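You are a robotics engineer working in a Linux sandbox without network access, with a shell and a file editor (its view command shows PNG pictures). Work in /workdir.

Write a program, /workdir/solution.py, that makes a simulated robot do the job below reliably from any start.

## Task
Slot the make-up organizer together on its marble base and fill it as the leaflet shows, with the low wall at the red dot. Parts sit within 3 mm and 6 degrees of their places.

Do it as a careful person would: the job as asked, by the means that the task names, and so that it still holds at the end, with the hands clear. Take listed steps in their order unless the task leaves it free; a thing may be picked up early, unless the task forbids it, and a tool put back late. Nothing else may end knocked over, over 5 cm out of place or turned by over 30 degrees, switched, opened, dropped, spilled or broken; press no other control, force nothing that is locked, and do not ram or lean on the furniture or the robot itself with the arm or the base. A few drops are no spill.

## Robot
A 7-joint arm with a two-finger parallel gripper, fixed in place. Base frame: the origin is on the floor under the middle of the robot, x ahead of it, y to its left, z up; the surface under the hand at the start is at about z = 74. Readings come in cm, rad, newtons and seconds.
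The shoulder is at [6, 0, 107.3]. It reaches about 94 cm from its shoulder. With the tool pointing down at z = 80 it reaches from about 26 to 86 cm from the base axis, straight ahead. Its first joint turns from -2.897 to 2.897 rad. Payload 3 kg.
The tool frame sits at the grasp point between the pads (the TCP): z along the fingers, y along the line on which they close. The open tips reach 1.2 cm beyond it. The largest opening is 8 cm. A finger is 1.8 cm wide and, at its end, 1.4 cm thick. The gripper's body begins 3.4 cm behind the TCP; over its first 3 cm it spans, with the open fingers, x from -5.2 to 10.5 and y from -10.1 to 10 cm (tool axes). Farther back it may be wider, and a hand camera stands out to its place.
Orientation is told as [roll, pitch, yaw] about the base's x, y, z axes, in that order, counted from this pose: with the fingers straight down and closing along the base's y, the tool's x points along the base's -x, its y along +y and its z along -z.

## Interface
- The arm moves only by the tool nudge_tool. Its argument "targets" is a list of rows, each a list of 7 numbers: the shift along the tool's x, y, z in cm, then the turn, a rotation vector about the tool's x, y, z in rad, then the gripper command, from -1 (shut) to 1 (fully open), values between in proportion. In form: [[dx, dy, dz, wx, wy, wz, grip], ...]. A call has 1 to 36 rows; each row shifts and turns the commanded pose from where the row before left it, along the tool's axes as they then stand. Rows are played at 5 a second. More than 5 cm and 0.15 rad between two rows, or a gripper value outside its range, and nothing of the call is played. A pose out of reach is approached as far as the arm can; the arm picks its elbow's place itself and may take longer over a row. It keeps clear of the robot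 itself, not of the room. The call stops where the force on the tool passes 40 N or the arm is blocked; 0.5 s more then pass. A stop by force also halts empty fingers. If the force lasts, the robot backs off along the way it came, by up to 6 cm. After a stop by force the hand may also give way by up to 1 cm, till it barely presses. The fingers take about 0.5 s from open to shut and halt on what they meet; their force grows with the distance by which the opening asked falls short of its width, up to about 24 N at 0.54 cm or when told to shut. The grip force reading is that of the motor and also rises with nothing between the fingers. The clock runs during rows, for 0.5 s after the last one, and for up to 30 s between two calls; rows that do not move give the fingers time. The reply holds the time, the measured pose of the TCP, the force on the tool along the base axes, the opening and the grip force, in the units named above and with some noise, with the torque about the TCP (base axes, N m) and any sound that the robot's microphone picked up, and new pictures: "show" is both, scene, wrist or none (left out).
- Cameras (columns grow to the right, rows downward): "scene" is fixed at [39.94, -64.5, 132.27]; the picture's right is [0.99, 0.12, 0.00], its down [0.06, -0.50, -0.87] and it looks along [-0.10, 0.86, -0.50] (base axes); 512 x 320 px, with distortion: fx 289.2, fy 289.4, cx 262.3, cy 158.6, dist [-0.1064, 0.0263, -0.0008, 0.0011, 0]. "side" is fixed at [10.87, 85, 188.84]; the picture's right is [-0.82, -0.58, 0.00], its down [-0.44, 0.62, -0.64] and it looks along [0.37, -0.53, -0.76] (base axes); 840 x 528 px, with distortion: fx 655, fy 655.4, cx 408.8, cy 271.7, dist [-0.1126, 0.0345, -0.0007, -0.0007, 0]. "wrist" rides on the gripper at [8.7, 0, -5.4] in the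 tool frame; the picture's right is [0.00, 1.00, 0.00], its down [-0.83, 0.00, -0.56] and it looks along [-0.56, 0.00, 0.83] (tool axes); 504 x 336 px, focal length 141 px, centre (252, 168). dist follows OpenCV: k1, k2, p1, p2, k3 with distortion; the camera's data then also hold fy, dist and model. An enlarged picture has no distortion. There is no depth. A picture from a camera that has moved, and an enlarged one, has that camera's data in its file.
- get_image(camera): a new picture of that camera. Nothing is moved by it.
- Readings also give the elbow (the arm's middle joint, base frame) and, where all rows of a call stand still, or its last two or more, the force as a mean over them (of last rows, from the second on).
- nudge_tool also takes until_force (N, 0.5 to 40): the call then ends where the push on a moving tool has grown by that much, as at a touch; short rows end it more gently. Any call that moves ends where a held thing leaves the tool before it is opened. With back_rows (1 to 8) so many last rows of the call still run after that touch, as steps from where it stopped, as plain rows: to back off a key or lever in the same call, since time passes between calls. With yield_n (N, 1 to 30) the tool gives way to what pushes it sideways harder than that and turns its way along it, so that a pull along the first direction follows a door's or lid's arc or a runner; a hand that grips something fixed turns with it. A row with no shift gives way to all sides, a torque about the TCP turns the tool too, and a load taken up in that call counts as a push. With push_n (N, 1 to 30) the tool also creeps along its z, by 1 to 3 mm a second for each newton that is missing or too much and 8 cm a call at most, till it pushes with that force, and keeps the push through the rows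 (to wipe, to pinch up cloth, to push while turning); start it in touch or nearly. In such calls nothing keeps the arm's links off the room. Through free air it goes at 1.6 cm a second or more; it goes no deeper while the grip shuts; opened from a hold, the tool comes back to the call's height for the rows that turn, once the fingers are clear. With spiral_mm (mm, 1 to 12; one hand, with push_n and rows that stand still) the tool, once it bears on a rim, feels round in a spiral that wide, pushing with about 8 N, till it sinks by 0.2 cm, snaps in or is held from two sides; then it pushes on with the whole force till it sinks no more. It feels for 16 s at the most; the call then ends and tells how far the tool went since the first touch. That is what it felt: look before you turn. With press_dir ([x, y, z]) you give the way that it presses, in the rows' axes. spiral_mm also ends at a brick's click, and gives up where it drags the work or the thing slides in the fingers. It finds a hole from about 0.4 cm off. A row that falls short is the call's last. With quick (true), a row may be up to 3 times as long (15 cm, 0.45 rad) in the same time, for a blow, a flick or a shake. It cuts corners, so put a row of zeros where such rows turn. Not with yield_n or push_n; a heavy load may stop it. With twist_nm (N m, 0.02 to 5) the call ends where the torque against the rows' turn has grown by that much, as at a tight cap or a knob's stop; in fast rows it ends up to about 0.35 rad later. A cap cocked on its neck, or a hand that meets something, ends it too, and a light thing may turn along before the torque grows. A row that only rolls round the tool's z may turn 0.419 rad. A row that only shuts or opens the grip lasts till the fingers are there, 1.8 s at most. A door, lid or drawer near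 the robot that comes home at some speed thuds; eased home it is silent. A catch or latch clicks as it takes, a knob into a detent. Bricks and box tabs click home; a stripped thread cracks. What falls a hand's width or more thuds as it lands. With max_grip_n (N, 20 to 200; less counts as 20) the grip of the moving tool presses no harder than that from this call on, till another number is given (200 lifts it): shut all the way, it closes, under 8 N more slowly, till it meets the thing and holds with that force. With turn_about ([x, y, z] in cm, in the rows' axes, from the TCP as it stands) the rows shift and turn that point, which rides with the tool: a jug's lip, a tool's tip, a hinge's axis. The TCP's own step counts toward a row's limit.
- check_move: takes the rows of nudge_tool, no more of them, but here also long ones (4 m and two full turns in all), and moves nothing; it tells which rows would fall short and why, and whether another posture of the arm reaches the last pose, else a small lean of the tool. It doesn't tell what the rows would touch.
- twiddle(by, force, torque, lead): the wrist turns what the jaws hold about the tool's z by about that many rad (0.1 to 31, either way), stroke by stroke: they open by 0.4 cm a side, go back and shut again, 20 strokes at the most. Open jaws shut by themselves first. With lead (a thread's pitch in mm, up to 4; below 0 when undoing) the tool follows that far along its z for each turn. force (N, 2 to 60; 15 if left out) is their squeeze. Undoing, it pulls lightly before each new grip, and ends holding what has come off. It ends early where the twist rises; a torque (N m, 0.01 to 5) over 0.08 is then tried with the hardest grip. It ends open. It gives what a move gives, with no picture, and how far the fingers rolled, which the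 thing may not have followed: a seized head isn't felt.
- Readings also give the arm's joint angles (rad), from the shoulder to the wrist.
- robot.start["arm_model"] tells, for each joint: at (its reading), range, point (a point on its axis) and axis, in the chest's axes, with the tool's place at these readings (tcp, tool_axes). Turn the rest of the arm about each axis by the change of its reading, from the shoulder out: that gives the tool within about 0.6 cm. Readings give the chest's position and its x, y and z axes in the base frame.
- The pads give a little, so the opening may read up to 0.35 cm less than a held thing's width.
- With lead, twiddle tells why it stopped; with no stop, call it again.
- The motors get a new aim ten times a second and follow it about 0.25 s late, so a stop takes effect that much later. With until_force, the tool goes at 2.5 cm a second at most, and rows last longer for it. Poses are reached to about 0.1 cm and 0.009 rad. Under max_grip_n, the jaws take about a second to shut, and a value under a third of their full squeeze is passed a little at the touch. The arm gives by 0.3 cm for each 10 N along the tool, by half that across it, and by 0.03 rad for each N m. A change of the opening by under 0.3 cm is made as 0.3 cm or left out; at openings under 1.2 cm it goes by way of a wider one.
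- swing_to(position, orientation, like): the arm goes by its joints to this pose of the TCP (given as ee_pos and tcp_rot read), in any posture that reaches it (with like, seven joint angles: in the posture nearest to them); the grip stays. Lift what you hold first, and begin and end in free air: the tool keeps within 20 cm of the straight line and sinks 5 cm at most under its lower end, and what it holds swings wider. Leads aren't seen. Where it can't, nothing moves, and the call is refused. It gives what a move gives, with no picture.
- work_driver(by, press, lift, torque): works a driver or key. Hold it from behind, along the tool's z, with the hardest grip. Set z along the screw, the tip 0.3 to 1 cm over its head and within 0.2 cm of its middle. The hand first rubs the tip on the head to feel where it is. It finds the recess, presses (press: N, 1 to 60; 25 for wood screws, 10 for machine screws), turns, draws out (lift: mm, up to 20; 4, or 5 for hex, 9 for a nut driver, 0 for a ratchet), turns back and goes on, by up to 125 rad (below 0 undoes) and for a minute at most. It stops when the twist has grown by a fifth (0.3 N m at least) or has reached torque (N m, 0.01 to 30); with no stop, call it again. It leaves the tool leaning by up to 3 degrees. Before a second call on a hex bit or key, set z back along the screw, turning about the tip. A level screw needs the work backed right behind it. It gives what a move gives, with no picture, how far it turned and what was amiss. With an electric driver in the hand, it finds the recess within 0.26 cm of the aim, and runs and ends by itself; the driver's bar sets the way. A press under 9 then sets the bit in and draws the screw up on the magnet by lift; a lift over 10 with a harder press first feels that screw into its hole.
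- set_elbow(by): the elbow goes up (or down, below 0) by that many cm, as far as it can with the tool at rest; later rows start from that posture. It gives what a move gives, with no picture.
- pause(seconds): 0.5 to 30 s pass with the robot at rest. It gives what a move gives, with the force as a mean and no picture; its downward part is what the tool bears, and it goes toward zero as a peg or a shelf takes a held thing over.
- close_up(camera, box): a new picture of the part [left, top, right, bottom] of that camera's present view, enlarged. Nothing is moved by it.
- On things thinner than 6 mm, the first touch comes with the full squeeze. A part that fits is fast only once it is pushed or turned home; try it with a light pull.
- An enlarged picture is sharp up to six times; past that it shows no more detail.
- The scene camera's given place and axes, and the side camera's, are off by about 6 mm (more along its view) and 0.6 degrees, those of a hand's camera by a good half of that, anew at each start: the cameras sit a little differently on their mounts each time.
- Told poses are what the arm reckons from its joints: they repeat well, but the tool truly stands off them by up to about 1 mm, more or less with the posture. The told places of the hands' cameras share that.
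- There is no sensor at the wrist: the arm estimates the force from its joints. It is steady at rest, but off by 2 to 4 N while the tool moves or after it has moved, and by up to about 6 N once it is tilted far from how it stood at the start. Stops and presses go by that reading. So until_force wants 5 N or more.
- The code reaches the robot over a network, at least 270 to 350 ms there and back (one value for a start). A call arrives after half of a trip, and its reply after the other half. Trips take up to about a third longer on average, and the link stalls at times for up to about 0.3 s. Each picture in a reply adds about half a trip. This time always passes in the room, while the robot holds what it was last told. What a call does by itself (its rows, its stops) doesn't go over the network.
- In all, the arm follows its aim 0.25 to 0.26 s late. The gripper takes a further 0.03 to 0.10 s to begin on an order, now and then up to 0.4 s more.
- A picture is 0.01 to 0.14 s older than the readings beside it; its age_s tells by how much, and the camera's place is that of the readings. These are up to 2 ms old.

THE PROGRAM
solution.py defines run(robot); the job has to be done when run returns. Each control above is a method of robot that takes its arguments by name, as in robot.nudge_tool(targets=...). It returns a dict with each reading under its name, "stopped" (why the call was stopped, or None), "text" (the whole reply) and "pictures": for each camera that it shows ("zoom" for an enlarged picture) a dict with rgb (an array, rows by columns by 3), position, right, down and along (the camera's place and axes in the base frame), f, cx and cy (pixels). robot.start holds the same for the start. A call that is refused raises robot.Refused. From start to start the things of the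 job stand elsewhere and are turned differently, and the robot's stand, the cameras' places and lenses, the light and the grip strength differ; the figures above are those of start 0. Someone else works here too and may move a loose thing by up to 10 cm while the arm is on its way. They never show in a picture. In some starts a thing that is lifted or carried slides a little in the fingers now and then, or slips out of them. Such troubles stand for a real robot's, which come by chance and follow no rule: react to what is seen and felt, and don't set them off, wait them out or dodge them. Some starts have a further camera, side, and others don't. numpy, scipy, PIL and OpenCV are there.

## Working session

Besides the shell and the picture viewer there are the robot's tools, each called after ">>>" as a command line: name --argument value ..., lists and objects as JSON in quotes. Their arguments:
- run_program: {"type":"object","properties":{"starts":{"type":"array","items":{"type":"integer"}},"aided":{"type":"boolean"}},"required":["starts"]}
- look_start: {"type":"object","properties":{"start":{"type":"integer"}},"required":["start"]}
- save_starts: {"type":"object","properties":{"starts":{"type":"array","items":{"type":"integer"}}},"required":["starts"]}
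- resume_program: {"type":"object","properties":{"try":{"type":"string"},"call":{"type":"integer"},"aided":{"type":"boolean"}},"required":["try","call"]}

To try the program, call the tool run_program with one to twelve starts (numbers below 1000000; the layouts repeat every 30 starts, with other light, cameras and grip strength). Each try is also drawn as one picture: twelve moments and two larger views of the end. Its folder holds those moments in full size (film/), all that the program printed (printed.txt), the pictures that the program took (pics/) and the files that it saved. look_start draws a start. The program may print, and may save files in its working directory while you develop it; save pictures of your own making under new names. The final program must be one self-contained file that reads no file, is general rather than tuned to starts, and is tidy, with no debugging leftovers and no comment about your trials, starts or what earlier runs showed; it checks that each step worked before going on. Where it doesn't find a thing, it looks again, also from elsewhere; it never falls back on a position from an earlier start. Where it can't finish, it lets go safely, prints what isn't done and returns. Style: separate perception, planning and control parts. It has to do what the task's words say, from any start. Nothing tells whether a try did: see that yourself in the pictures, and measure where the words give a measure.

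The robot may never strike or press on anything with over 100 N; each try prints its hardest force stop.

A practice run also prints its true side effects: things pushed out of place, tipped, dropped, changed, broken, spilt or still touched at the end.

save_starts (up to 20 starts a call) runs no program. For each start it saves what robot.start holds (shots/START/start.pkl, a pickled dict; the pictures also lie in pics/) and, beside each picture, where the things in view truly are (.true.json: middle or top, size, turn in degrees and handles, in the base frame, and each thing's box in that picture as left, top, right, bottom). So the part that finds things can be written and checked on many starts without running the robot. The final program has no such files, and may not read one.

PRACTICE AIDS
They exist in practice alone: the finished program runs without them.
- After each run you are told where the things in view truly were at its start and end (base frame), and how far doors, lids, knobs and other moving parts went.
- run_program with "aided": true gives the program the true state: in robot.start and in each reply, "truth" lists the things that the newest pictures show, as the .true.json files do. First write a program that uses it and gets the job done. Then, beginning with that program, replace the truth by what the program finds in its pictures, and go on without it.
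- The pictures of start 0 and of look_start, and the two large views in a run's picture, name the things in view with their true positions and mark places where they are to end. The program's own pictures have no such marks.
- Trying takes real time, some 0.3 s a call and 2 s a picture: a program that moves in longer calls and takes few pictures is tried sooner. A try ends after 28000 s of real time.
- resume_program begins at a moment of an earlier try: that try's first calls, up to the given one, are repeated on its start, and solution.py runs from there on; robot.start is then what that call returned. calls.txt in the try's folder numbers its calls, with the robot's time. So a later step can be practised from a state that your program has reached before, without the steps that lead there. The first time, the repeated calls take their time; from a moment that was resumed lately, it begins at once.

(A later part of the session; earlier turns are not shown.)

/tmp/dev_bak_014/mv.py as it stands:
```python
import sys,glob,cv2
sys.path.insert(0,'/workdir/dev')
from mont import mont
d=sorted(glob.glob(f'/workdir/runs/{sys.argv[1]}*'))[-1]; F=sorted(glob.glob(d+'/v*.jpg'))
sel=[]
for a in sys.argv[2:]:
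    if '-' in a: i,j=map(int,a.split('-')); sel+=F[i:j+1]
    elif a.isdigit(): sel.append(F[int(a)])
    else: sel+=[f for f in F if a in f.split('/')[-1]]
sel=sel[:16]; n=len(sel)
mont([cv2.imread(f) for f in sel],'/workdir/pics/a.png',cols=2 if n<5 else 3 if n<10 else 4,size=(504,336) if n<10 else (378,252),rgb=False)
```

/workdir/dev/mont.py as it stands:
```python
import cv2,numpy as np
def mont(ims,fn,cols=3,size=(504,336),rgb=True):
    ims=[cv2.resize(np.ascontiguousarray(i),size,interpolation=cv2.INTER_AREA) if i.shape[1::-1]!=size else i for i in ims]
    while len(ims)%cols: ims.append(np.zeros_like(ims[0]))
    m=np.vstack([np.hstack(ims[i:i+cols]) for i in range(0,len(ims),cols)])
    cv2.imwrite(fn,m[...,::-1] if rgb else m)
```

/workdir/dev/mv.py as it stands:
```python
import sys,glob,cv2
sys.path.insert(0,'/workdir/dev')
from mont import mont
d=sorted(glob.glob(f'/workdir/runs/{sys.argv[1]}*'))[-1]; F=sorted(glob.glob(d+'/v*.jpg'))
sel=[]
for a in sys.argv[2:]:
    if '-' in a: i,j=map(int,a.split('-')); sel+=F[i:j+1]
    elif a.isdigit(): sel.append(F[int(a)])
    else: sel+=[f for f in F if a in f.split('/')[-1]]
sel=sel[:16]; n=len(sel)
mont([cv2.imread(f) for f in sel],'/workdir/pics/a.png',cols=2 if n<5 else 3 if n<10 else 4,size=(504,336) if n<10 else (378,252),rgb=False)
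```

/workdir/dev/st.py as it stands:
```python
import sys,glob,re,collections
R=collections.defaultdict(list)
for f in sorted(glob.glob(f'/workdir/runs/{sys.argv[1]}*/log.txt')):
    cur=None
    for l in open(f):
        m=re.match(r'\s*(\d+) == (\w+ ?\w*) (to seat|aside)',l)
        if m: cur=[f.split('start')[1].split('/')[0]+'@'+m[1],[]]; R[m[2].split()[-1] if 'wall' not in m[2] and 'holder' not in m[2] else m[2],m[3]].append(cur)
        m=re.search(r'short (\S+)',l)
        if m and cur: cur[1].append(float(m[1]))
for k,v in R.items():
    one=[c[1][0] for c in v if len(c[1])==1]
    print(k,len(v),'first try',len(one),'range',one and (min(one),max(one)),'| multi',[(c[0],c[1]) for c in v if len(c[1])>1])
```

View /workdir/pics/a.png

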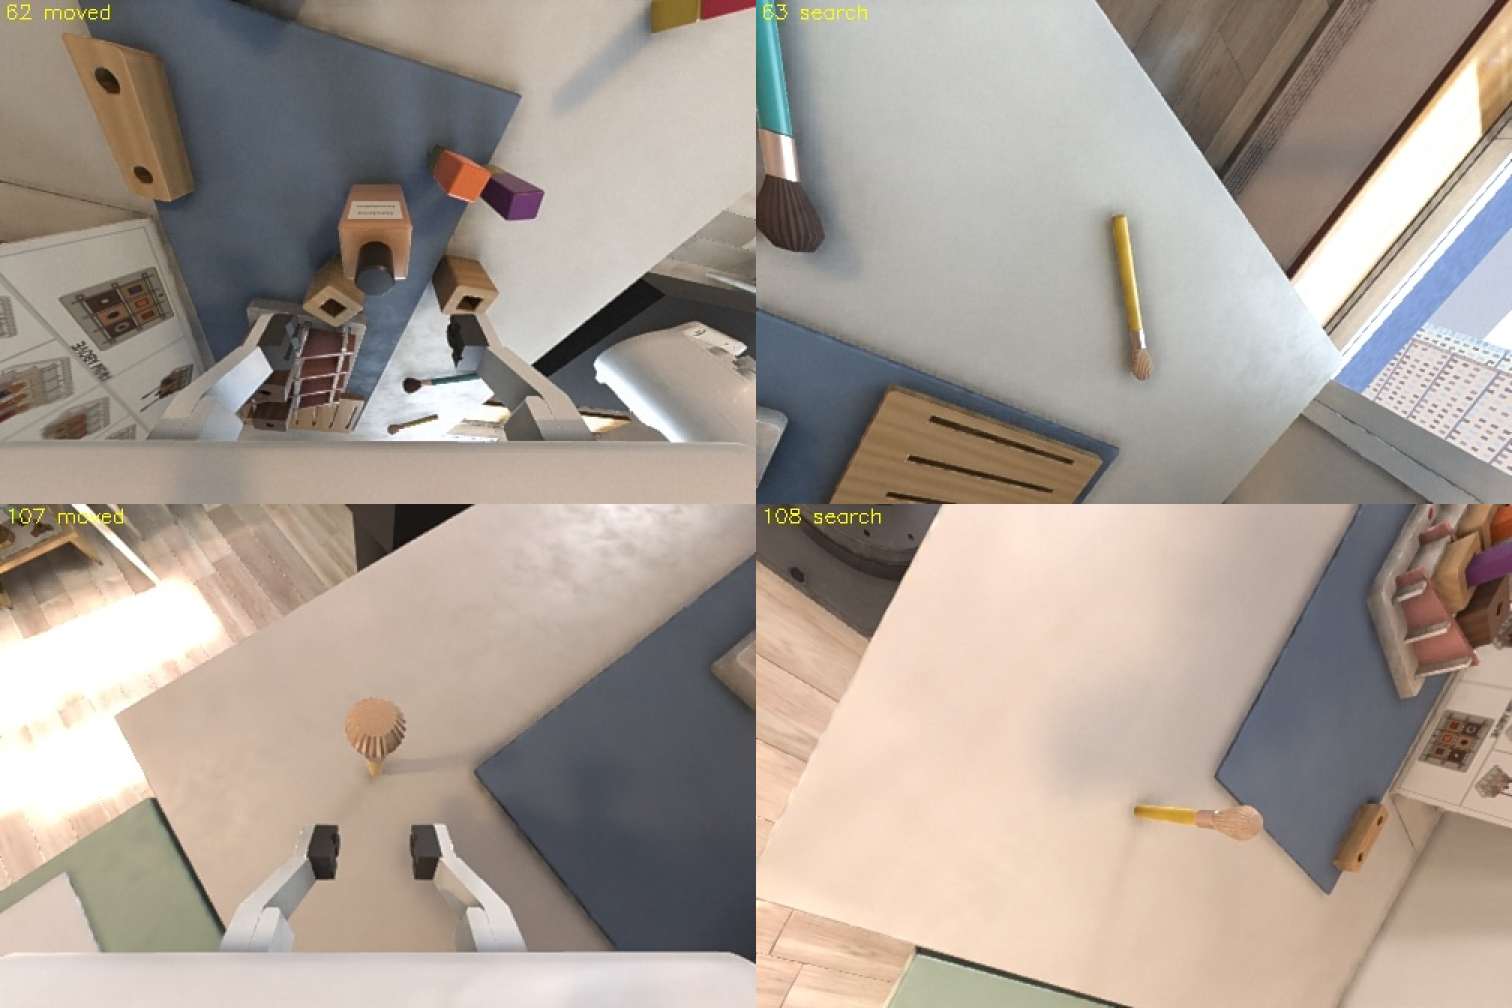

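```bash
cd /workdir; grep -n -v '^.\{0,5\}    down' runs/016_start133/log.txt | sed -n 25,125p | cut -c1-190
```

```text
25: 313   assembly 0.87 [ 0.027  0.005  0.006  0.002 -0.     0.002]
26: 317 stopped stopped in row 4: the force on the tool changed by as much as was asked; the commanded pose now lies on the row's line, as far along as the tool got [-2.4 -1.1  0.6]
28: 319   short 0.45 drop 0.0
29: 326   held firm 40.3 [-0.02  -0.041  0.034  0.009] slid 43.7 [0.05  0.03  0.044 0.02 ]
30: 329   assembly 0.87 [ 0.037  0.007  0.001  0.002 -0.001  0.004]
31: 333 stopped stopped in row 4: the force on the tool changed by as much as was asked; the commanded pose now lies on the row's line, as far along as the tool got [-0.4 -0.9  0.8]
33: 334   short 0.40 drop 0.0
34: 345   held firm 44.3 [-0.029 -0.029  0.022  0.004] slid 47.2 [-0.243 -0.055  0.104 -0.006]
35: 347   assembly 0.87 [ 0.029  0.001 -0.     0.002 -0.     0.002]
36: 352 stopped stopped in row 4: the force on the tool changed by as much as was asked; the commanded pose now lies on the row's line, as far along as the tool got [-0.7 -0.4  1.8]
38: 354   short 0.39 drop 0.0
39: 360   held firm 50.5 [-0.049 -0.035 -0.008 -0.003] slid 50.6 [-0.205 -0.038  0.083 -0.005]
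40: 362   assembly 0.89 [ 0.024  0.023  0.01   0.003 -0.     0.003]
43: 372   short 0.22 drop 0.0
44: 376   done c1.00 e0.70 [-0.12   0.002  0.056 -0.005  0.03  -0.   ]
45: 376 == medium wall to seat  from [72.908 32.029 77.611] to [63.553  6.084 78.274] pad [0.  0.  1.9] tilts 1 0 cost 0.0 0.1
46: 380   pre c1.00 e0.87 [ 0.007  0.008  0.008 -0.     0.004  0.003]
47: 383   grip 0.46 29.8 [ 2.5 -0.8  0.7]
48: 395   held firm 29.1 [ 0.106  0.089 -0.042  0.007] slid 30.9 [-0.245  0.085  0.071  0.015]
49: 397   assembly 0.43 [ 0.093 -0.061  0.078  0.    -0.     0.   ]
53: 409 stopped stopped in row 2: the force on the tool changed by as much as was asked; the commanded pose now lies on the row's line, as far along as the tool got [-1.5 -0.7  2.6]
55: 410   short -0.30 drop 0.0
56: 413   done c1.00 e0.88 [-0.028  0.022  0.023 -0.005  0.01  -0.001]
57: 420 == low wall to seat  from [68.731 32.026 76.915] to [58.054  6.085 77.566] pad [0.  0.  1.7] tilts 0 0 cost 0.2 1.1
58: 425   pre c1.00 e0.87 [ 0.005 -0.012  0.008 -0.     0.01   0.   ]
59: 428   grip 0.44 30.1 [ 0.6  0.6 -0.3]
60: 439   held firm 23.6 [ 0.005  0.093 -0.031  0.001] slid 24.3 [-0.203  0.088  0.04   0.002]
61: 441   assembly 0.55 [ 0.046 -0.061  0.025 -0.002  0.003 -0.001]
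65: 451 stopped stopped in row 2: the force on the tool changed by as much as was asked; the commanded pose now lies on the row's line, as far along as the tool got [-0.1  0.4  0.5]
67: 452   short -0.30 drop 0.0
68: 456   done c1.00 e0.88 [-0.023  0.013  0.075 -0.003  0.    -0.005]
69: 456 == pink wall to seat  from [51.959 32.051 78.137] to [63.55  -2.165 79.579] pad [2.2  0.   1.06] tilts 0 0 cost 0.2 0.0
70: 459   pre c1.00 e0.95 [-0.022 -0.012  0.003  0.     0.005 -0.001]
71: 463   grip 0.46 29.9 [-0.3  0.9  0.6]
72: 476   held firm 13.5 [-0.032  0.117  0.034  0.003] slid 11.9 [-0.305  0.114  0.157  0.014]
73: 478   assembly 0.54 [ 0.213 -0.021  0.068 -0.001  0.003  0.003]
75: 485 stopped stopped in row 11: the force on the tool changed by as much as was asked; the commanded pose now lies on the row's line, as far along as the tool got [-0.2 -0.4  0.9]
77: 486   short 3.21 drop 0.0
78: 493   held firm 13.9 [ 0.005 -0.045  0.063 -0.004] slid 11.4 [-0.421 -0.071 -0.627 -0.119]
79: 495   assembly 0.55 [ 0.191  0.005  0.038 -0.001  0.003  0.002]
81: 504 stopped stopped in row 11: the force on the tool changed by as much as was asked; the commanded pose now lies on the row's line, as far along as the tool got [-0.5 -0.2  1.7]
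83: 505   short 3.19 drop 0.0
84: 512   held firm 13.1 [-0.037  0.029  0.016 -0.002] slid 11.6 [0.143 0.032 0.01  0.014]
85: 514   assembly 0.55 [ 0.206 -0.012  0.071 -0.     0.003  0.002]
87: 525 stopped stopped in row 11: the force on the tool changed by as much as was asked; the commanded pose now lies on the row's line, as far along as the tool got [-1.6  0.6  1.4]
89: 526   short 3.13 drop 0.0
90: 534   held firm 13.6 [ 0.007 -0.026 -0.034  0.001] slid 11.6 [ 0.197 -0.022 -0.042  0.018]
91: 538   assembly 0.53 [ 0.141  0.02   0.013 -0.001  0.003  0.002]
93: 546 stopped stopped in row 12: the force on the tool changed by as much as was asked; the commanded pose now lies on the row's line, as far along as the tool got [ 0.1 -2.1  2.2]
95: 548   short 3.20 drop 0.0
96: 555   held firm 14.0 [ 0.017 -0.017  0.014  0.001] slid 14.1 [-0.407 -0.001 -0.295 -0.115]
97: 557   assembly 0.52 [ 0.17   0.017  0.053 -0.001  0.001  0.001]
99: 566 stopped stopped in row 11: the force on the tool changed by as much as was asked; the commanded pose now lies on the row's line, as far along as the tool got [-0.4 -1.1  1.2]
101: 567   short 3.13 drop 0.0
102: 573   held firm 13.4 [-0.017  0.02   0.002  0.   ] slid 12.2 [-0.039  0.021  0.033  0.021]
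103: 575   assembly 0.55 [ 0.164  0.008  0.048 -0.001  0.001  0.001]
105: 588 stopped stopped in row 12: the force on the tool changed by as much as was asked; the commanded pose now lies on the row's line, as far along as the tool got [-0.2 -1.   1.9]
107: 590   short 3.11 drop 0.0
108: 599   held firm 13.8 [-0.005 -0.018  0.029  0.   ] slid 14.1 [-0.391 -0.025 -0.512 -0.093]
109: 601   assembly 0.53 [ 0.148  0.028  0.007 -0.001  0.001  0.001]
111: 611 stopped stopped in row 11: the force on the tool changed by as much as was asked; the commanded pose now lies on the row's line, as far along as the tool got [-1.1  0.1  3. ]
113: 612   short 3.13 drop 0.0
114: 619   held firm 12.2 [-0.008  0.028 -0.    -0.001] slid 11.7 [-0.207  0.026  0.047  0.018]
115: 622   assembly 0.51 [ 0.158  0.011  0.023 -0.001  0.001  0.001]
117: 631 stopped stopped in row 12: the force on the tool changed by as much as was asked; the commanded pose now lies on the row's line, as far along as the tool got [-0.8  0.3  0.9]
119: 632   short 3.15 drop 0.0
120: 640   held firm 13.5 [-0.007  0.002 -0.006  0.001] slid 12.6 [-0.235 -0.002  0.072  0.023]
121: 643   assembly 0.53 [ 0.168  0.012  0.057 -0.001  0.001  0.001]
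123: 657   short 5.04 drop 0.0
124: 665   held firm -1.1 [-0.031  0.018 -0.016  0.01 ] slid 10.1 [0.246 0.016 0.125 0.122]
125: 670   held firm 12.2 [-0.078 -0.002  0.032 -0.002] slid 10.5 [ 0.171  0.003 -0.076  0.002]
126: 672   assembly 0.54 [ 0.172 -0.009  0.046 -0.001  0.001  0.001]
128: 685 stopped stopped in row 6: the force on the tool changed by as much as was asked; the commanded pose now lies on the row's line, as far along as the tool got [ 0.1 -3.3  1.6]
130: 686   short 4.52 drop 0.0
131: 695   held firm -3.2 [-0.006  0.042 -0.086  0.014] slid 10.0 [ 0.125 -0.001  0.139  0.164]
132: 704   held firm 9.6 [0.018 0.015 0.015 0.004] slid 14.8 [-0.375  0.034 -0.386  0.039]
133: 712   held firm 17.3 [ 0.011  0.031 -0.006  0.01 ] slid 31.9 [-0.222  0.021 -0.279  0.102]
134: 714   assembly 0.55 [ 0.17   0.011  0.051 -0.002 -0.002  0.001]
135: 714 TROUBLE the pink wall has shifted too far in the fingers
136: 716   refused [-0.171  0.374  0.15   1.902 -0.068  1.011 -3.129] [-0.228  0.827  1.21   1.796 -0.978  1.561 -3.408]
137: 729   held firm -5.3 [ 0.035 -0.046 -0.004  0.002] slid 20.3 [ 1.235 -0.008  1.353  0.066]
138: 737   held firm 20.4 [0.003 0.008 0.005 0.001] slid 21.7 [-0.151  0.012 -0.058  0.015]
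142: 753 stopped stopped in row 1: the force on the tool changed by as much as was asked; the commanded pose now lies on the row's line, as far along as the tool got [1.3 1.6 1.1]
144: 754   short -0.30 drop 0.0
145: 758   done c1.00 e0.84 [ 0.021 -0.002  0.2   -0.006  0.003 -0.012]
146: 759 == pink wall to seat  from [56.149 32.047 78.112] to [63.55  -2.165 79.579] pad [2.2  0.   1.06] tilts 0 0 cost 0.2 0.0
147: 764   pre c1.00 e0.95 [ 0.005 -0.009  0.005  0.     0.01  -0.002]
148: 769   grip 0.46 29.7 [1.7 0.7 0.4]
149: 784   held firm 14.3 [-0.016  0.089  0.031  0.004] slid 12.5 [-0.285  0.086  0.09   0.014]
150: 786   assembly 0.54 [ 0.17  -0.011  0.041 -0.001 -0.001  0.   ]
152: 801 stopped stopped in row 11: the force on the tool changed by as much as was asked; the commanded pose now lies on the row's line, as far along as the tool got [-2.1 -1.4  0.7]
154: 803   short 2.78 drop 0.0
155: 817   held firm -6.6 [ 0.035  0.018 -0.069  0.005] slid 10.0 [ 0.411  0.152 -0.461  0.098]
156: 826   held firm 10.2 [-0.008  0.015  0.02  -0.001] slid 15.4 [-0.49   0.013  0.016  0.187]
157: 832   held firm 15.7 [0.001 0.006 0.004 0.001] slid 30.2 [-0.272  0.025 -0.293  0.079]
158: 834   assembly 0.38 [ 0.198 -0.018  0.066 -0.001  0.    -0.001]
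159: 834 TROUBLE the pink wall has shifted too far in the fingers
160: 839   refused [-0.075  0.258  0.044  1.977 -0.016  0.927 -3.164] [ 1.214  1.137 -1.2    1.124  0.66   1.541  1.832]
161: 857   held firm -2.7 [ 0.056 -0.047 -0.086 -0.001] slid 16.3 [ 1.274 -0.066  2.127  0.067]
162: 865   held firm 16.1 [ 0.007  0.007 -0.013 -0.001] slid 18.3 [ 0.09  -0.009 -0.602 -0.002]
169: 890   short -0.59 drop 0.0
```

```bash
cd /workdir; cat dev/p60_plan.py
```

```text
# ======================================================================================
# Planning: grasps, places and ways between them
# ======================================================================================

@dataclass
class Goal:
    """A pose of a part, the way up that frees it, and from how high it may be let go."""
    pose: np.ndarray
    lift: float = 2.5
    drop: float = 0.0
    cost: float = 0.0
    actual: np.ndarray = None  # where the part is, if the closing fingers are to turn it first


@dataclass
class Dock:
    """A pose at which a part is taken or left, and the ways there with and without it."""
    tool: np.ndarray
    bare: np.ndarray
    laden: np.ndarray
    posture: np.ndarray
    opening: float
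    cost: float
    goal: Goal


@dataclass
class Move:
    part: Part
    grasp: Grasp
    take: Dock
    leave: Dock
    step: Step = None  # none where the part is only put down elsewhere


def shortfall(gap, wanted):
    """A cost that grows as a gap gets smaller than wanted."""
    return np.maximum(0, 1 - gap / wanted) ** 2


class Planner:
    STEEPEST = math.radians(72)
    LEAVING_GAPS = (0.4, 0.8, 1.25)  # beside the open pads, the best first

    def __init__(self, arm, scene):
        self.arm, self.scene = arm, scene

    def arm_gaps(self, postures, obstacles):
        centres, radii = self.arm.balls(postures)
        tall = obstacles.only(obstacles.tops > (centres[..., 2] - radii).min() - 4)
        return np.minimum((tall.distance(centres) - radii).min(-1), 4.0)

    def posture(self, T, obstacles, near=None, pull=0.0):
        """The most comfortable posture for a pose that keeps the arm clear, and its cost."""
        Q = self.arm.postures(T)
        slack = np.minimum(Q - self.arm.low, self.arm.high - Q)
        bend = Q[:, 3] - self.arm.straight
        cost = (0.5 * Q[:, 2] ** 2 + 0.15 * Q[:, 4] ** 2 + 3 * shortfall(slack, 0.45).sum(1)
                + 6 * shortfall(bend, 0.8))
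        if near is not None:
            cost += pull * ((Q - near) ** 2).sum(1)
        order = [i for i in np.argsort(cost) if slack[i].min() > 0.07 and bend[i] > 0.22][:40]
        if not order:
            return None, np.inf
        gaps = self.arm_gaps(Q[order], obstacles)
        cost = np.where(gaps > 0.8, cost[order] + 5 * shortfall(gaps, 4), np.inf)
        return (Q[order][cost.argmin()] if np.isfinite(cost.min()) else None), cost.min()

    def follows(self, T, posture, obstacles):
        """Whether the arm gets from a posture to a pose nearby without a flip."""
        q, _ = self.posture(T, obstacles, posture, 8)
        return q is not None and np.abs(q - posture).max() < 0.8

    @staticmethod
    def crowding(poses, opening, obstacles):
        """The cost of the hand's nearness to the obstacles at these poses."""
        fingers = finger_boxes(opening).along(poses).gap(obstacles, 0.8)
        if fingers < 0.1:
            return np.inf
        body = (HAND_BODY + HAND_CAMERA).along(poses).gap(obstacles, 1.6)
        return np.inf if body < 0.35 else 2 * shortfall(fingers, 0.8) + 3 * shortfall(body, 1.6)

    def dock(self, part, grasp, goal, obstacles, gaps):
        """The best way to have the hand at a part's pose; gaps are those beside the open pads."""
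        tool, held = shifted(goal.pose, Z * goal.drop) @ grasp.tool, grasp.held
        laden = shifted(tool, Z * (goal.lift - goal.drop))
        if not (self.arm.may_reach(tool)
                and np.isfinite(self.crowding([tool], grasp.width + 2 * min(gaps), obstacles))):
            return None
        posture, cost = self.posture(tool, obstacles)
        if posture is None or not self.follows(laden, posture, obstacles):
            return None
        cost += self.crowding(poses_between(tool, laden, 1.0), grasp.width, obstacles)
        own = part.kind.shape.boxes.at(goal.pose if goal.actual is None else goal.actual)
        body, best = HAND_BODY + HAND_CAMERA, None
        body_room = min(0.3, body.at(tool).gap(own) - 0.05) if held else 0.3
        for (rank, gap), (extra, way) in itertools.product(
                enumerate(gaps), ((0, -tool[:3, 2]), (0.4, unit(Z - tool[:3, 2])), (0.8, Z))):
            if best is not None and best.cost < cost + extra + 0.7 * rank:
                continue
            opening, bare = min(grasp.width + 2 * gap, 8.0), shifted(tool, 7 * way)
            path = [tool] + poses_between(tool, bare, 1.2)
            total = cost + extra + 0.7 * rank + self.crowding(path, opening, obstacles)
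            if (total < (best.cost if best else np.inf)
                    and body.along(path).gap(own) > body_room
                    and finger_boxes(opening).along(path).gap(own) > (0.1 if held else 0.25)
                    and finger_boxes(opening).at(bare).gap(own) > 0.8
                    and self.follows(bare, posture, obstacles)):
                best = Dock(tool, bare, laden, posture, opening, total, goal)
        return best

    def options(self, grasp, goals, symmetries):
        """The goals in all their turns that could suit a grasp, the likeliest first."""
        found = []
        for goal in goals:
            poses = goal.pose @ symmetries
            leans = np.arccos(np.clip(-poses[:, 2, :3] @ grasp.tool[:3, 2], -1, 1))
            found += [replace(goal, pose=T, cost=goal.cost + 2 * lean ** 2)
                      for T, lean in zip(poses, leans) if lean < self.STEEPEST]
        return sorted(found, key=lambda goal: goal.cost)

    def best_dock(self, part, grasp, options, obstacles, gaps, limit=np.inf):
        best = None
        for goal in options:
            if goal.cost >= limit:
                break
            dock = self.dock(part, grasp, goal, obstacles, gaps)
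            if dock is not None and dock.cost + goal.cost < limit:
                dock.cost += goal.cost
                best, limit = dock, dock.cost
        return best

    def release(self, part, grasp, goals, symmetries):
        """The best dock at which to leave a part that is held so."""
        return self.best_dock(part, grasp, self.options(grasp, goals, symmetries),
                              self.scene.obstacles(part), self.LEAVING_GAPS)

    def freeing_lift(self, part):
        """How far a part has to go up to be clear of what is around it."""
        around, lift = self.scene.obstacles(part), 1.3
        while lift < 7 and part.boxes.at(pose(Z * lift)).gap(around) < 0.2:
            lift += 0.4
        return lift + 1.2

    @staticmethod
    def rough_sources(part, grasp, lift):
        """The poses to which the closing fingers could turn a part, about the level of the pads."""
        T, pivot = part.pose, apply(part.pose, Z * grasp.tool[2, 3])
        if part.kind.flat:
            axis, angles, weight = T[:3, 0], (0.07, 0.14, 0.21), 12
        else:
            axis, angles, weight = Z, (0.17, 0.35, 0.52, 0.68), 3
        return [Goal(pose(pivot, turn(axis * sign * angle)) @ shifted(T, -pivot), lift,
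                     cost=weight * angle, actual=T) for angle in angles for sign in (1, -1)]

    def transfer(self, part, goals, ignoring=(), rough=False):
        """The grasp and the two docks that best bring a part to one of the goals."""
        kind, obstacles = part.kind, self.scene.obstacles(part, *ignoring)
        gaps = (0.6, 0.4) if kind.flat else (1.6, 1.1) if rough else (1.1, 0.6, 0.35)
        lift, candidates = self.freeing_lift(part), []
        for grasp in kind.grasps:
            sources = self.rough_sources(part, grasp, lift) if rough else [Goal(part.pose, lift)]
            here = [goal for goal in self.options(grasp, sources, kind.symmetries)
                    if self.arm.may_reach(goal.pose @ grasp.tool)]
            there = here and self.options(grasp, goals, kind.symmetries)
            if there:
                candidates.append((grasp.cost + here[0].cost + there[0].cost, grasp, here, there))
        best, limit = None, np.inf
        for bound, grasp, here, there in sorted(candidates, key=lambda item: item[0]):
            if bound + 0.5 >= limit:
                break
            take = self.best_dock(part, grasp, here, obstacles, gaps,
                                  limit - grasp.cost - there[0].cost)
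            leave = take and self.best_dock(part, grasp, there, obstacles, self.LEAVING_GAPS,
                                            limit - grasp.cost - take.cost)
            if leave:
                best, limit = Move(part, grasp, take, leave), grasp.cost + take.cost + leave.cost
        return best

    @staticmethod
    def seat_goals(step, seat):
        """A holder's cell leaves no room for fingers, so it may slide down the last bit."""
        drops = (0, 0.6, 1.0, 1.4, 1.9) if step.kind.hollow else (0,)
        return [Goal(seat, step.depth + 1.2, drop, 1.2 * drop) for drop in drops]

    def seating(self, part, step, ignoring=()):
        goals = self.seat_goals(step, self.scene.seat(step))
        move = self.transfer(part, goals, ignoring)
        if move is None and part.kind.flat:
            move = self.transfer(part, goals, ignoring, rough=True)
        return move and replace(move, step=step)

    def shifting(self, part, ignoring=()):
        """A move that leaves a part on a free spot: standing if it can, else lying."""
        for standing, rough in ((True, False), (True, True), (False, False), (False, True)):
            move = self.transfer(part, self.rest_goals(part, standing), ignoring, rough)
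            if move:
                return move
        return None

    def in_the_way(self, other, move):
        for dock in (move.take, move.leave):
            path = [dock.tool] + poses_between(dock.tool, dock.bare, 1.2) + [dock.laden]
            if (self.crowding(path, dock.opening, other.boxes) > 2.5
                    or self.arm_gaps(dock.posture[None], other.boxes)[0] < 2):
                return True
        return False

    def next_move(self, step):
        """The next move towards a step: it may first bring the part nearer or clear the way."""
        loose = self.scene.loose()
        parts = sorted((part for part in loose if part.kind is step.kind),
                       key=lambda part: (part.troubles, np.hypot(*part.pose[:2, 3])))
        awkward = [part for part in parts if not part.handy]
        moves = itertools.chain((self.seating(part, step) for part in parts),
                                (self.shifting(part) for part in awkward))
        move = next(filter(None, moves), None)
        if move:
            return move
        movable = [part for part in loose if not part.kind.flat]
        hopes = itertools.chain((self.seating(part, step, movable) for part in parts),
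                                (self.shifting(part, movable) for part in awkward))
        for hope in filter(None, hopes):
            blockers = [part for part in movable
                        if part is not hope.part and self.in_the_way(part, hope)]
            LOG('  blockers', [part.kind.name for part in blockers])  #DEV
            for part in sorted(blockers, key=lambda part: np.hypot(*part.pose[:2, 3])):
                move = self.shifting(part)
                if move:
                    return move
        return None

    def free_spots(self, part, radius, count=3):
        """Roomy, level places on the table or the mat, within easy reach."""
        low, high = self.scene.region()
        ticks = [np.arange(a + radius + 3, b - radius - 3, 2.0) for a, b in zip(low[:2], high[:2])]
        grid = np.stack(np.meshgrid(*ticks, [0]), -1).reshape(-1, 3)
        grid[:, 2] = self.scene.floor(grid)
        ring = np.c_[circle(radius + 1.5, count=8), np.zeros(8)]
        level = (self.scene.floor(grid[:, None] + ring) == grid[:, 2:]).all(1)
        things = self.scene.obstacles(part)
        room = things.only(things.tops > self.scene.table + MAT_HEIGHT + 0.3).distance(grid + 2 * Z)
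        cost = (6 * shortfall(room, radius + 12) + (np.hypot(*grid[:, :2].T) - 55) ** 2 / 200
                + np.linalg.norm(grid - part.pose[:3, 3], axis=1) / 80
                + 8 * shortfall(np.linalg.norm(grid - self.scene.base[:3, 3], axis=1), 32))
        cost[~level | (room < radius + 2.5)] = np.inf
        spots = []
        while len(spots) < count and np.isfinite(cost.min()):
            spots.append((grid[cost.argmin()], cost.min()))
            cost[np.linalg.norm(grid - spots[-1][0], axis=1) < 10] = np.inf
        return spots

    def rest_goals(self, part, standing):
        """Poses in which a part can be left on the table, to be taken anew."""
        kind = part.kind
        if standing and kind.flat:
            return self.slot_goals(part)
        if standing and kind.round:
            return []
        stance = pose(Z * kind.height / 2) if standing else kind.lying
        radius = 0.7 * kind.shape.size[0] if standing else 0.55 * kind.shape.size.max()
        return [Goal(pose(spot, turn(Z * (math.atan2(spot[1], spot[0]) + yaw))) @ stance, cost=cost)
                for spot, cost in self.free_spots(part, radius)
                for yaw in np.arange(2 if standing else 8) * math.pi / 4]

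    def slot_goals(self, part):
        """The ways in which a wall can stand in a free slot of the rack."""
        kind, others = part.kind, self.scene.others(part)
        poses = [floor @ pose(Z * kind.height / 2, turn(Z * yaw))
                 for floor, length in self.scene.slots if length >= kind.shape.size[0]
                 for yaw in (0, math.pi)]
        return [Goal(T, GROOVE_DEPTH + 1.2) for T in poses if kind.shape.boxes.at(T).gap(others) > 0.5]

    def hanging_goals(self, part):
        """Poses in which a part just touches the table, tilted as it is now or a little less."""
        goals, R = [], part.pose[:3, :3]
        for (spot, cost), yaw, lean in itertools.product(
                self.free_spots(part, 0.55 * part.kind.shape.size.max()),
                np.arange(8) * math.pi / 4, (0 * X, X, -X, Y, -Y)):
            turned = pose(rotation=turn(0.4 * lean) @ turn(Z * yaw) @ R)
            lowest = part.kind.shape.boxes.at(turned).corners()[:, 2].min()
            goals.append(Goal(shifted(turned, spot - Z * lowest), cost=cost + 3 * lean @ lean))
        return goals

    def viewpoint(self, mount, target, wish, posture, swivel=0.0):
        """A posture high over the table that has the camera on a target, from near a wished place."""
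        obstacles, best, least = self.scene.obstacles(), None, np.inf
        outward = unit(wish * [1, 1, 0])
        shifts = [out * outward + side * np.cross(Z, outward) + up * Z for out, side, up in
                  itertools.product((0, -5, 5, -10, 10, -17, 17, -25), (0, -6, 6), (0, 5, 10))]
        for shift in sorted(shifts, key=np.linalg.norm):
            eye, price = wish + shift, np.linalg.norm(shift) / 4
            if price >= least:
                break
            sight = unit(target - eye)
            price += 2 * obstacles.hide((target - 7 * sight)[None], eye)[0]
            for extra, pitch in itertools.product((0, 0.6, -0.6), (0.3, 0.6)):
                right = turn(Z * (math.atan2(eye[1], eye[0]) + swivel + extra)) @ Y
                right = unit(right - sight * (sight @ right))
                R = np.c_[np.cross(right, sight), right, sight] @ turn(Y * (0.6 - pitch))
                T = pose(eye - R @ mount[:3, 3], R)
                hand = hand_boxes(8).at(T)
                if (np.hypot(*T[:2, 3]) > 27 and hand.corners()[:, 2].min() > self.scene.table + 14
                        and hand.gap(obstacles) > 2.5):
                    q, cost = self.posture(T, obstacles, posture, 0.05)
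                    cost += price + abs(extra) + 2 * (pitch - 0.3)
                    if cost < least:
                        best, least = q, cost
        return best

    def passable(self, q0, q1, load, obstacles):
        """Whether the joints can go straight from one posture to another."""
        count = max(2, math.ceil(np.abs(q1 - q0).max() / 0.035))
        Q = q0 + np.linspace(0, 1, count + 1)[1:-1, None] * (q1 - q0)
        ends = np.array([self.arm.tool(q)[:3, 3] for q in (q0, q1)])
        swept = Boxes()
        for q in Q:
            T = self.arm.tool(q)
            distance = np.linalg.norm(ends - T[:3, 3], axis=1).min()
            if np.hypot(*T[:2, 3]) < 24:
                return False
            swept += load.grown(min(2.5, 0.2 * distance)).at(T)
        return swept.gap(obstacles, 0.5) > 0 and self.arm_gaps(Q, obstacles).min() > 0.6

    def route(self, q0, q1, load, obstacles):
        """Postures by which the hand and its load get from q0 to q1, the last being q1."""
        if self.passable(q0, q1, load, obstacles):
            return [q1]
        ends = [(q, self.arm.tool(q)) for q in (q0, q1)]
        top = max(T[2, 3] for _, T in ends)
        known = {}

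        def via(end, rise, pull):
            if (end, rise, pull) not in known:
                q, T = ends[end]
                lifted = shifted(T, np.r_[-pull * unit(T[:2, 3]), top + rise - T[2, 3]])
                found = q
                if gap_between(T, lifted)[0] > 0.5:
                    found = self.posture(lifted, obstacles, q, 2)[0]
                    if found is not None and (np.abs(found - q).max() > 1.2
                                              or not self.passable(q, found, load, obstacles)):
                        found = None
                known[end, rise, pull] = found
            return known[end, rise, pull]

        choices = itertools.product((0, 3, 6, 10, 15, 22, 30), (0, 6, 14), (0, 6, 14))
        for rise, first, second in sorted(choices, key=lambda c: 2 * c[0] + c[1] + c[2]):
            a, b = via(0, rise, first), via(1, rise, second)
            if a is not None and b is not None and self.passable(a, b, load, obstacles):
                return [q for q in (a, b) if q is not q0 and q is not q1] + [q1]
        return None
```

```bash
cd /workdir; sed -n 1,45p runs/016_start133/log.txt | cut -c1-150; grep -n "GROOVE_DEPTH =" dev/p20_shapes.py; python3 dev/st.py 016; python3 dev/mv.py 016_start133 4-15
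```

```text
  11 spotted [63.692  5.751 76.618] 0.89
  24 base [63.556  6.083 76.474] 0.92 [ 0.148 -0.144 -0.154 -0.001  0.003  0.004]
  56   swing None [ 0.16  -0.003 -0.158 -0.    -0.015 -0.004  0.008]
  71 room 0.77 [-1.272  0.98   0.762 -0.007  0.007 -0.015]
 117 furniture [ 0.003  0.026 -0.079  0.001  0.001  0.002] 0.68 leaflet [18.605  3.742 -2.359 -0.    -0.     0.009] 0.48
 151 walls p 0.66 0.73 p 0.77 0.77 p 0.96 0.77 p 0.96 0.70 l 0.89 0.68 m 0.93 0.60 t 0.94 0.53
 266   rejected yellow brush [ 77.115 -20.888  82.623] 0.92 0.67 gap -2.20
 266   found pale holder [ 54.985 -14.434  77.507] tilt 0 c0.92 e0.78
 266   found pale holder [ 41.695 -18.077  76.709] tilt 1 c0.97 e0.79
 266   found bottle [ 53.783 -40.362  76.465] tilt 91 c0.92 e0.69
 266   found pale holder [ 39.018 -10.135  76.727] tilt 1 c0.95 e0.77
 266   found dark holder [ 88.38  -24.226  77.596] tilt 0 c0.93 e0.73
 266   found dark holder [ 68.425 -21.991  78.44 ] tilt 1 c0.91 e0.78
 266   found yellow brush [ 77.115 -20.888  82.623] tilt 0 c0.92 e0.67
 266   found teal brush [ 77.121 -26.873  82.689] tilt 0 c0.96 e0.73
 266   found red lipstick [ 52.009 -21.839  78.536] tilt 1 c0.87 e0.79
 266   found orange lipstick [75.983 -9.911 78.462] tilt 0 c0.87 e0.74
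 266   found purple lipstick [ 64.019 -38.348  77.629] tilt 0 c0.77 e0.75
 270 == tall wall to seat  from [77.105 32.033 78.311] to [69.052  6.084 78.982] pad [4.122 0.    2.59 ] tilts 15 15 cost 1.1 0.2
 280   pre c1.00 e0.71 [ 0.021  0.009  0.006 -0.     0.007 -0.002]
 284   grip 0.46 29.9 [ 0.6 -0.5 -0.6]
 296   held firm 14.0 [ 0.013  0.101 -0.005  0.001] slid 27.9 [-0.299  0.205  0.035 -0.002]
 304   held firm 29.2 [-0.011  0.013 -0.007 -0.002] slid 48.3 [-0.583 -0.008  0.189  0.011]
 311   held firm 47.5 [-0.005  0.009 -0.018 -0.006] slid 48.5 [-0.032 -0.001  0.058  0.   ]
 313   assembly 0.87 [ 0.027  0.005  0.006  0.002 -0.     0.002]
 317 stopped stopped in row 4: the force on the tool changed by as much as was asked; the commanded pose now lies on the row's line, as far along as t
 319     down [-0.016  0.006  0.854] [-1.4 -0.9  1.6]
 319   short 0.45 drop 0.0
 326   held firm 40.3 [-0.02  -0.041  0.034  0.009] slid 43.7 [0.05  0.03  0.044 0.02 ]
 329   assembly 0.87 [ 0.037  0.007  0.001  0.002 -0.001  0.004]
 333 stopped stopped in row 4: the force on the tool changed by as much as was asked; the commanded pose now lies on the row's line, as far along as t
 334     down [0.014 0.047 0.803] [ 0.  -0.2  3.4]
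 334   short 0.40 drop 0.0
 345   held firm 44.3 [-0.029 -0.029  0.022  0.004] slid 47.2 [-0.243 -0.055  0.104 -0.006]
 347   assembly 0.87 [ 0.029  0.001 -0.     0.002 -0.     0.002]
 352 stopped stopped in row 4: the force on the tool changed by as much as was asked; the commanded pose now lies on the row's line, as far along as t
 354     down [0.182 0.043 0.794] [ 0.1 -0.7  3.5]
 354   short 0.39 drop 0.0
 360   held firm 50.5 [-0.049 -0.035 -0.008 -0.003] slid 50.6 [-0.205 -0.038  0.083 -0.005]
 362   assembly 0.89 [ 0.024  0.023  0.01   0.003 -0.     0.003]
 368     down [-0.061  0.048  0.615] [0.1 1.1 4. ]
 371     down [-0.031  0.071  0.222] [-1.7  2.2  8.1]
 372   short 0.22 drop 0.0
 376   done c1.00 e0.70 [-0.12   0.002  0.056 -0.005  0.03  -0.   ]
 376 == medium wall to seat  from [72.908 32.029 77.611] to [63.553  6.084 78.274] pad [0.  0.  1.9] tilts 1 0 cost 0.0 0.1
192:GROOVE_DEPTH = 0.8
('tall wall', 'to seat') 12 first try 11 range (-0.3, 0.03) | multi [('133@270', [0.45, 0.4, 0.39, 0.22])]
('medium wall', 'to seat') 12 first try 12 range (-0.3, 0.07) | multi []
('low wall', 'to seat') 12 first try 12 range (-0.3, 0.03) | multi []
('pink wall', 'to seat') 62 first try 45 range (-0.5, 0.22) | multi [('133@456', [3.21, 3.19, 3.13, 3.2, 3.13, 3.11, 3.13, 3.15, 5.04, 4.52, -0.3]), ('133@759', [2.78, -0.59]), ('133@894', [2.03, 2.06, 2.14, 2.08, 2.08, 4.32, 2.12, 4.28, 4.22, 2.02, 1.99, 2.0, 1.94, 4.32, 0.53, 0.44, 0.49, 0.65, 0.47, 0.45, 0.51, 0.32, 0.74, 0.56, 0.78, 0.71, 0.16]), ('133@1400', [2.01, 1.97, 2.12, 2.06, 2.08, 4.32, 2.04, 4.18, 2.0, 2.09, 1.96, 2.23, 2.32, 4.39, 0.56, 0.55, 0.55, 0.7, 0.56, 0.63, 0.61, 0.73, 0.66, 0.62, 0.76, 0.71, 0.17]), ('133@1891', [2.16, 2.17, 2.16, 2.08, 2.09, 2.07, 2.11, 4.27, 2.08, 2.08, 2.07, 1.81, 4.33, 4.27, 0.02]),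 ('133@2225', [2.07, 2.06, 2.04, 1.96, 2.09, 4.27, 2.0, 4.26, 4.31, 2.08, 2.08, 2.01, 1.99, 4.28, 0.63, 0.59, 0.6, 0.63, 0.69, 0.59, 0.68, 0.1]), ('133@2607', [2.01, 2.04, 2.03, 2.08, 2.03, 4.26, 2.05, 2.11, 2.02, 1.89, 2.11, 1.93, 4.22, 4.17, -0.07]), ('133@2935', [2.11, 2.06, 2.09, 2.03, 2.1, 4.29, 2.05, 4.18, 4.19, 1.96, 2.01, 0.17]), ('133@3170', [2.09, 2.25, 2.23, 2.27, 2.28, 4.45, 2.05, 4.31, 4.45, 0.45, 2.04, 2.16, 4.35, 4.26, 0.55, 0.53, 0.59, 0.16]), ('133@3538', [2.0, 1.96, 1.93, 1.89, 1.97, 4.13, 1.91, 1.9, 1.99, 2.0, 1.92, 1.96, 1.87, 4.33, 0.64, 0.58, 0.69, 0.62, 0.12]), ('133@3924', [2.09, 2.05, 2.05, 1.95, 2.16, 4.25, 2.02, 4.17, 2.13, 0.35, 2.07, 2.04, 4.36, 4.31, 0.1]), ('133@4251', [2.01, 2.02, 2.02, 2.07, 2.12, 4.28, 2.28, 4.47, 4.35, 2.16, 2.13, 0.35, 2.15, 2.11, 0.22]), ('133@4596', [2.06, 2.07, 2.11, 2.37, 2.37, 4.54, 2.25, 4.48, 4.5, 2.23, 2.1, 0.35, 2.15, 4.34, 0.4, 0.35, 0.15]), ('133@4971', [2.29, 2.37, 2.37, 2.35, 2.35, 4.53, 2.26, 4.52, 4.53, 2.09, 2.3, 2.29, 2.3, 4.5, 0.78, -0.12]), ('133@5369', [0.52, 2.09, 2.17, 0.35, 1.84, 2.77, 2.55, 4.77, 4.74, 2.37, 2.31, 0.36, 4.4, 4.41, 0.55, 0.43, 0.61, 0.12]), ('133@5790', [2.29, 2.23, 2.17, 2.37, 2.16, 4.68, 2.32, 4.43, 4.41, 2.06, 2.18, 0.48, 4.42, 4.26, 0.34, 0.15]), ('133@6122', [1.99, 1.8, 1.77, 1.99, 2.0, 4.23, 1.88, 4.3, 4.29, 1.98, 1.78, -0.04])]
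('dark holder', 'to seat') 23 first try 22 range (-0.3, 0.08) | multi []
('bottle', 'to seat') 18 first try 10 range (-0.29, 0.11) | multi []
('pale holder', 'to seat') 32 first try 26 range (-0.04, 0.04) | multi [('122@844', [3.74, 0.04]), ('129@1050', [2.55, -0.06]), ('137@911', [1.83, 2.36, 2.41, -0.03]), ('140@950', [3.72, -0.06])]
('lipstick', 'to seat') 39 first try 32 range (-0.3, 0.14) | multi []
('brush', 'to seat') 28 first try 19 range (-0.3, 0.14) | multi []
('lipstick', 'aside') 3 first try 3 range (-0.3, -0.1) | multi []
('brush', 'aside') 12 first try 12 range (-0.3, 0.21) | multi []
('pale holder', 'aside') 3 first try 2 range (-0.1, 0.08) | multi []
('dark holder', 'aside') 3 first try 1 range (0.03, 0.03) | multi []
('bottle', 'aside') 1 first try 1 range (-0.29, -0.29) | multi []
```

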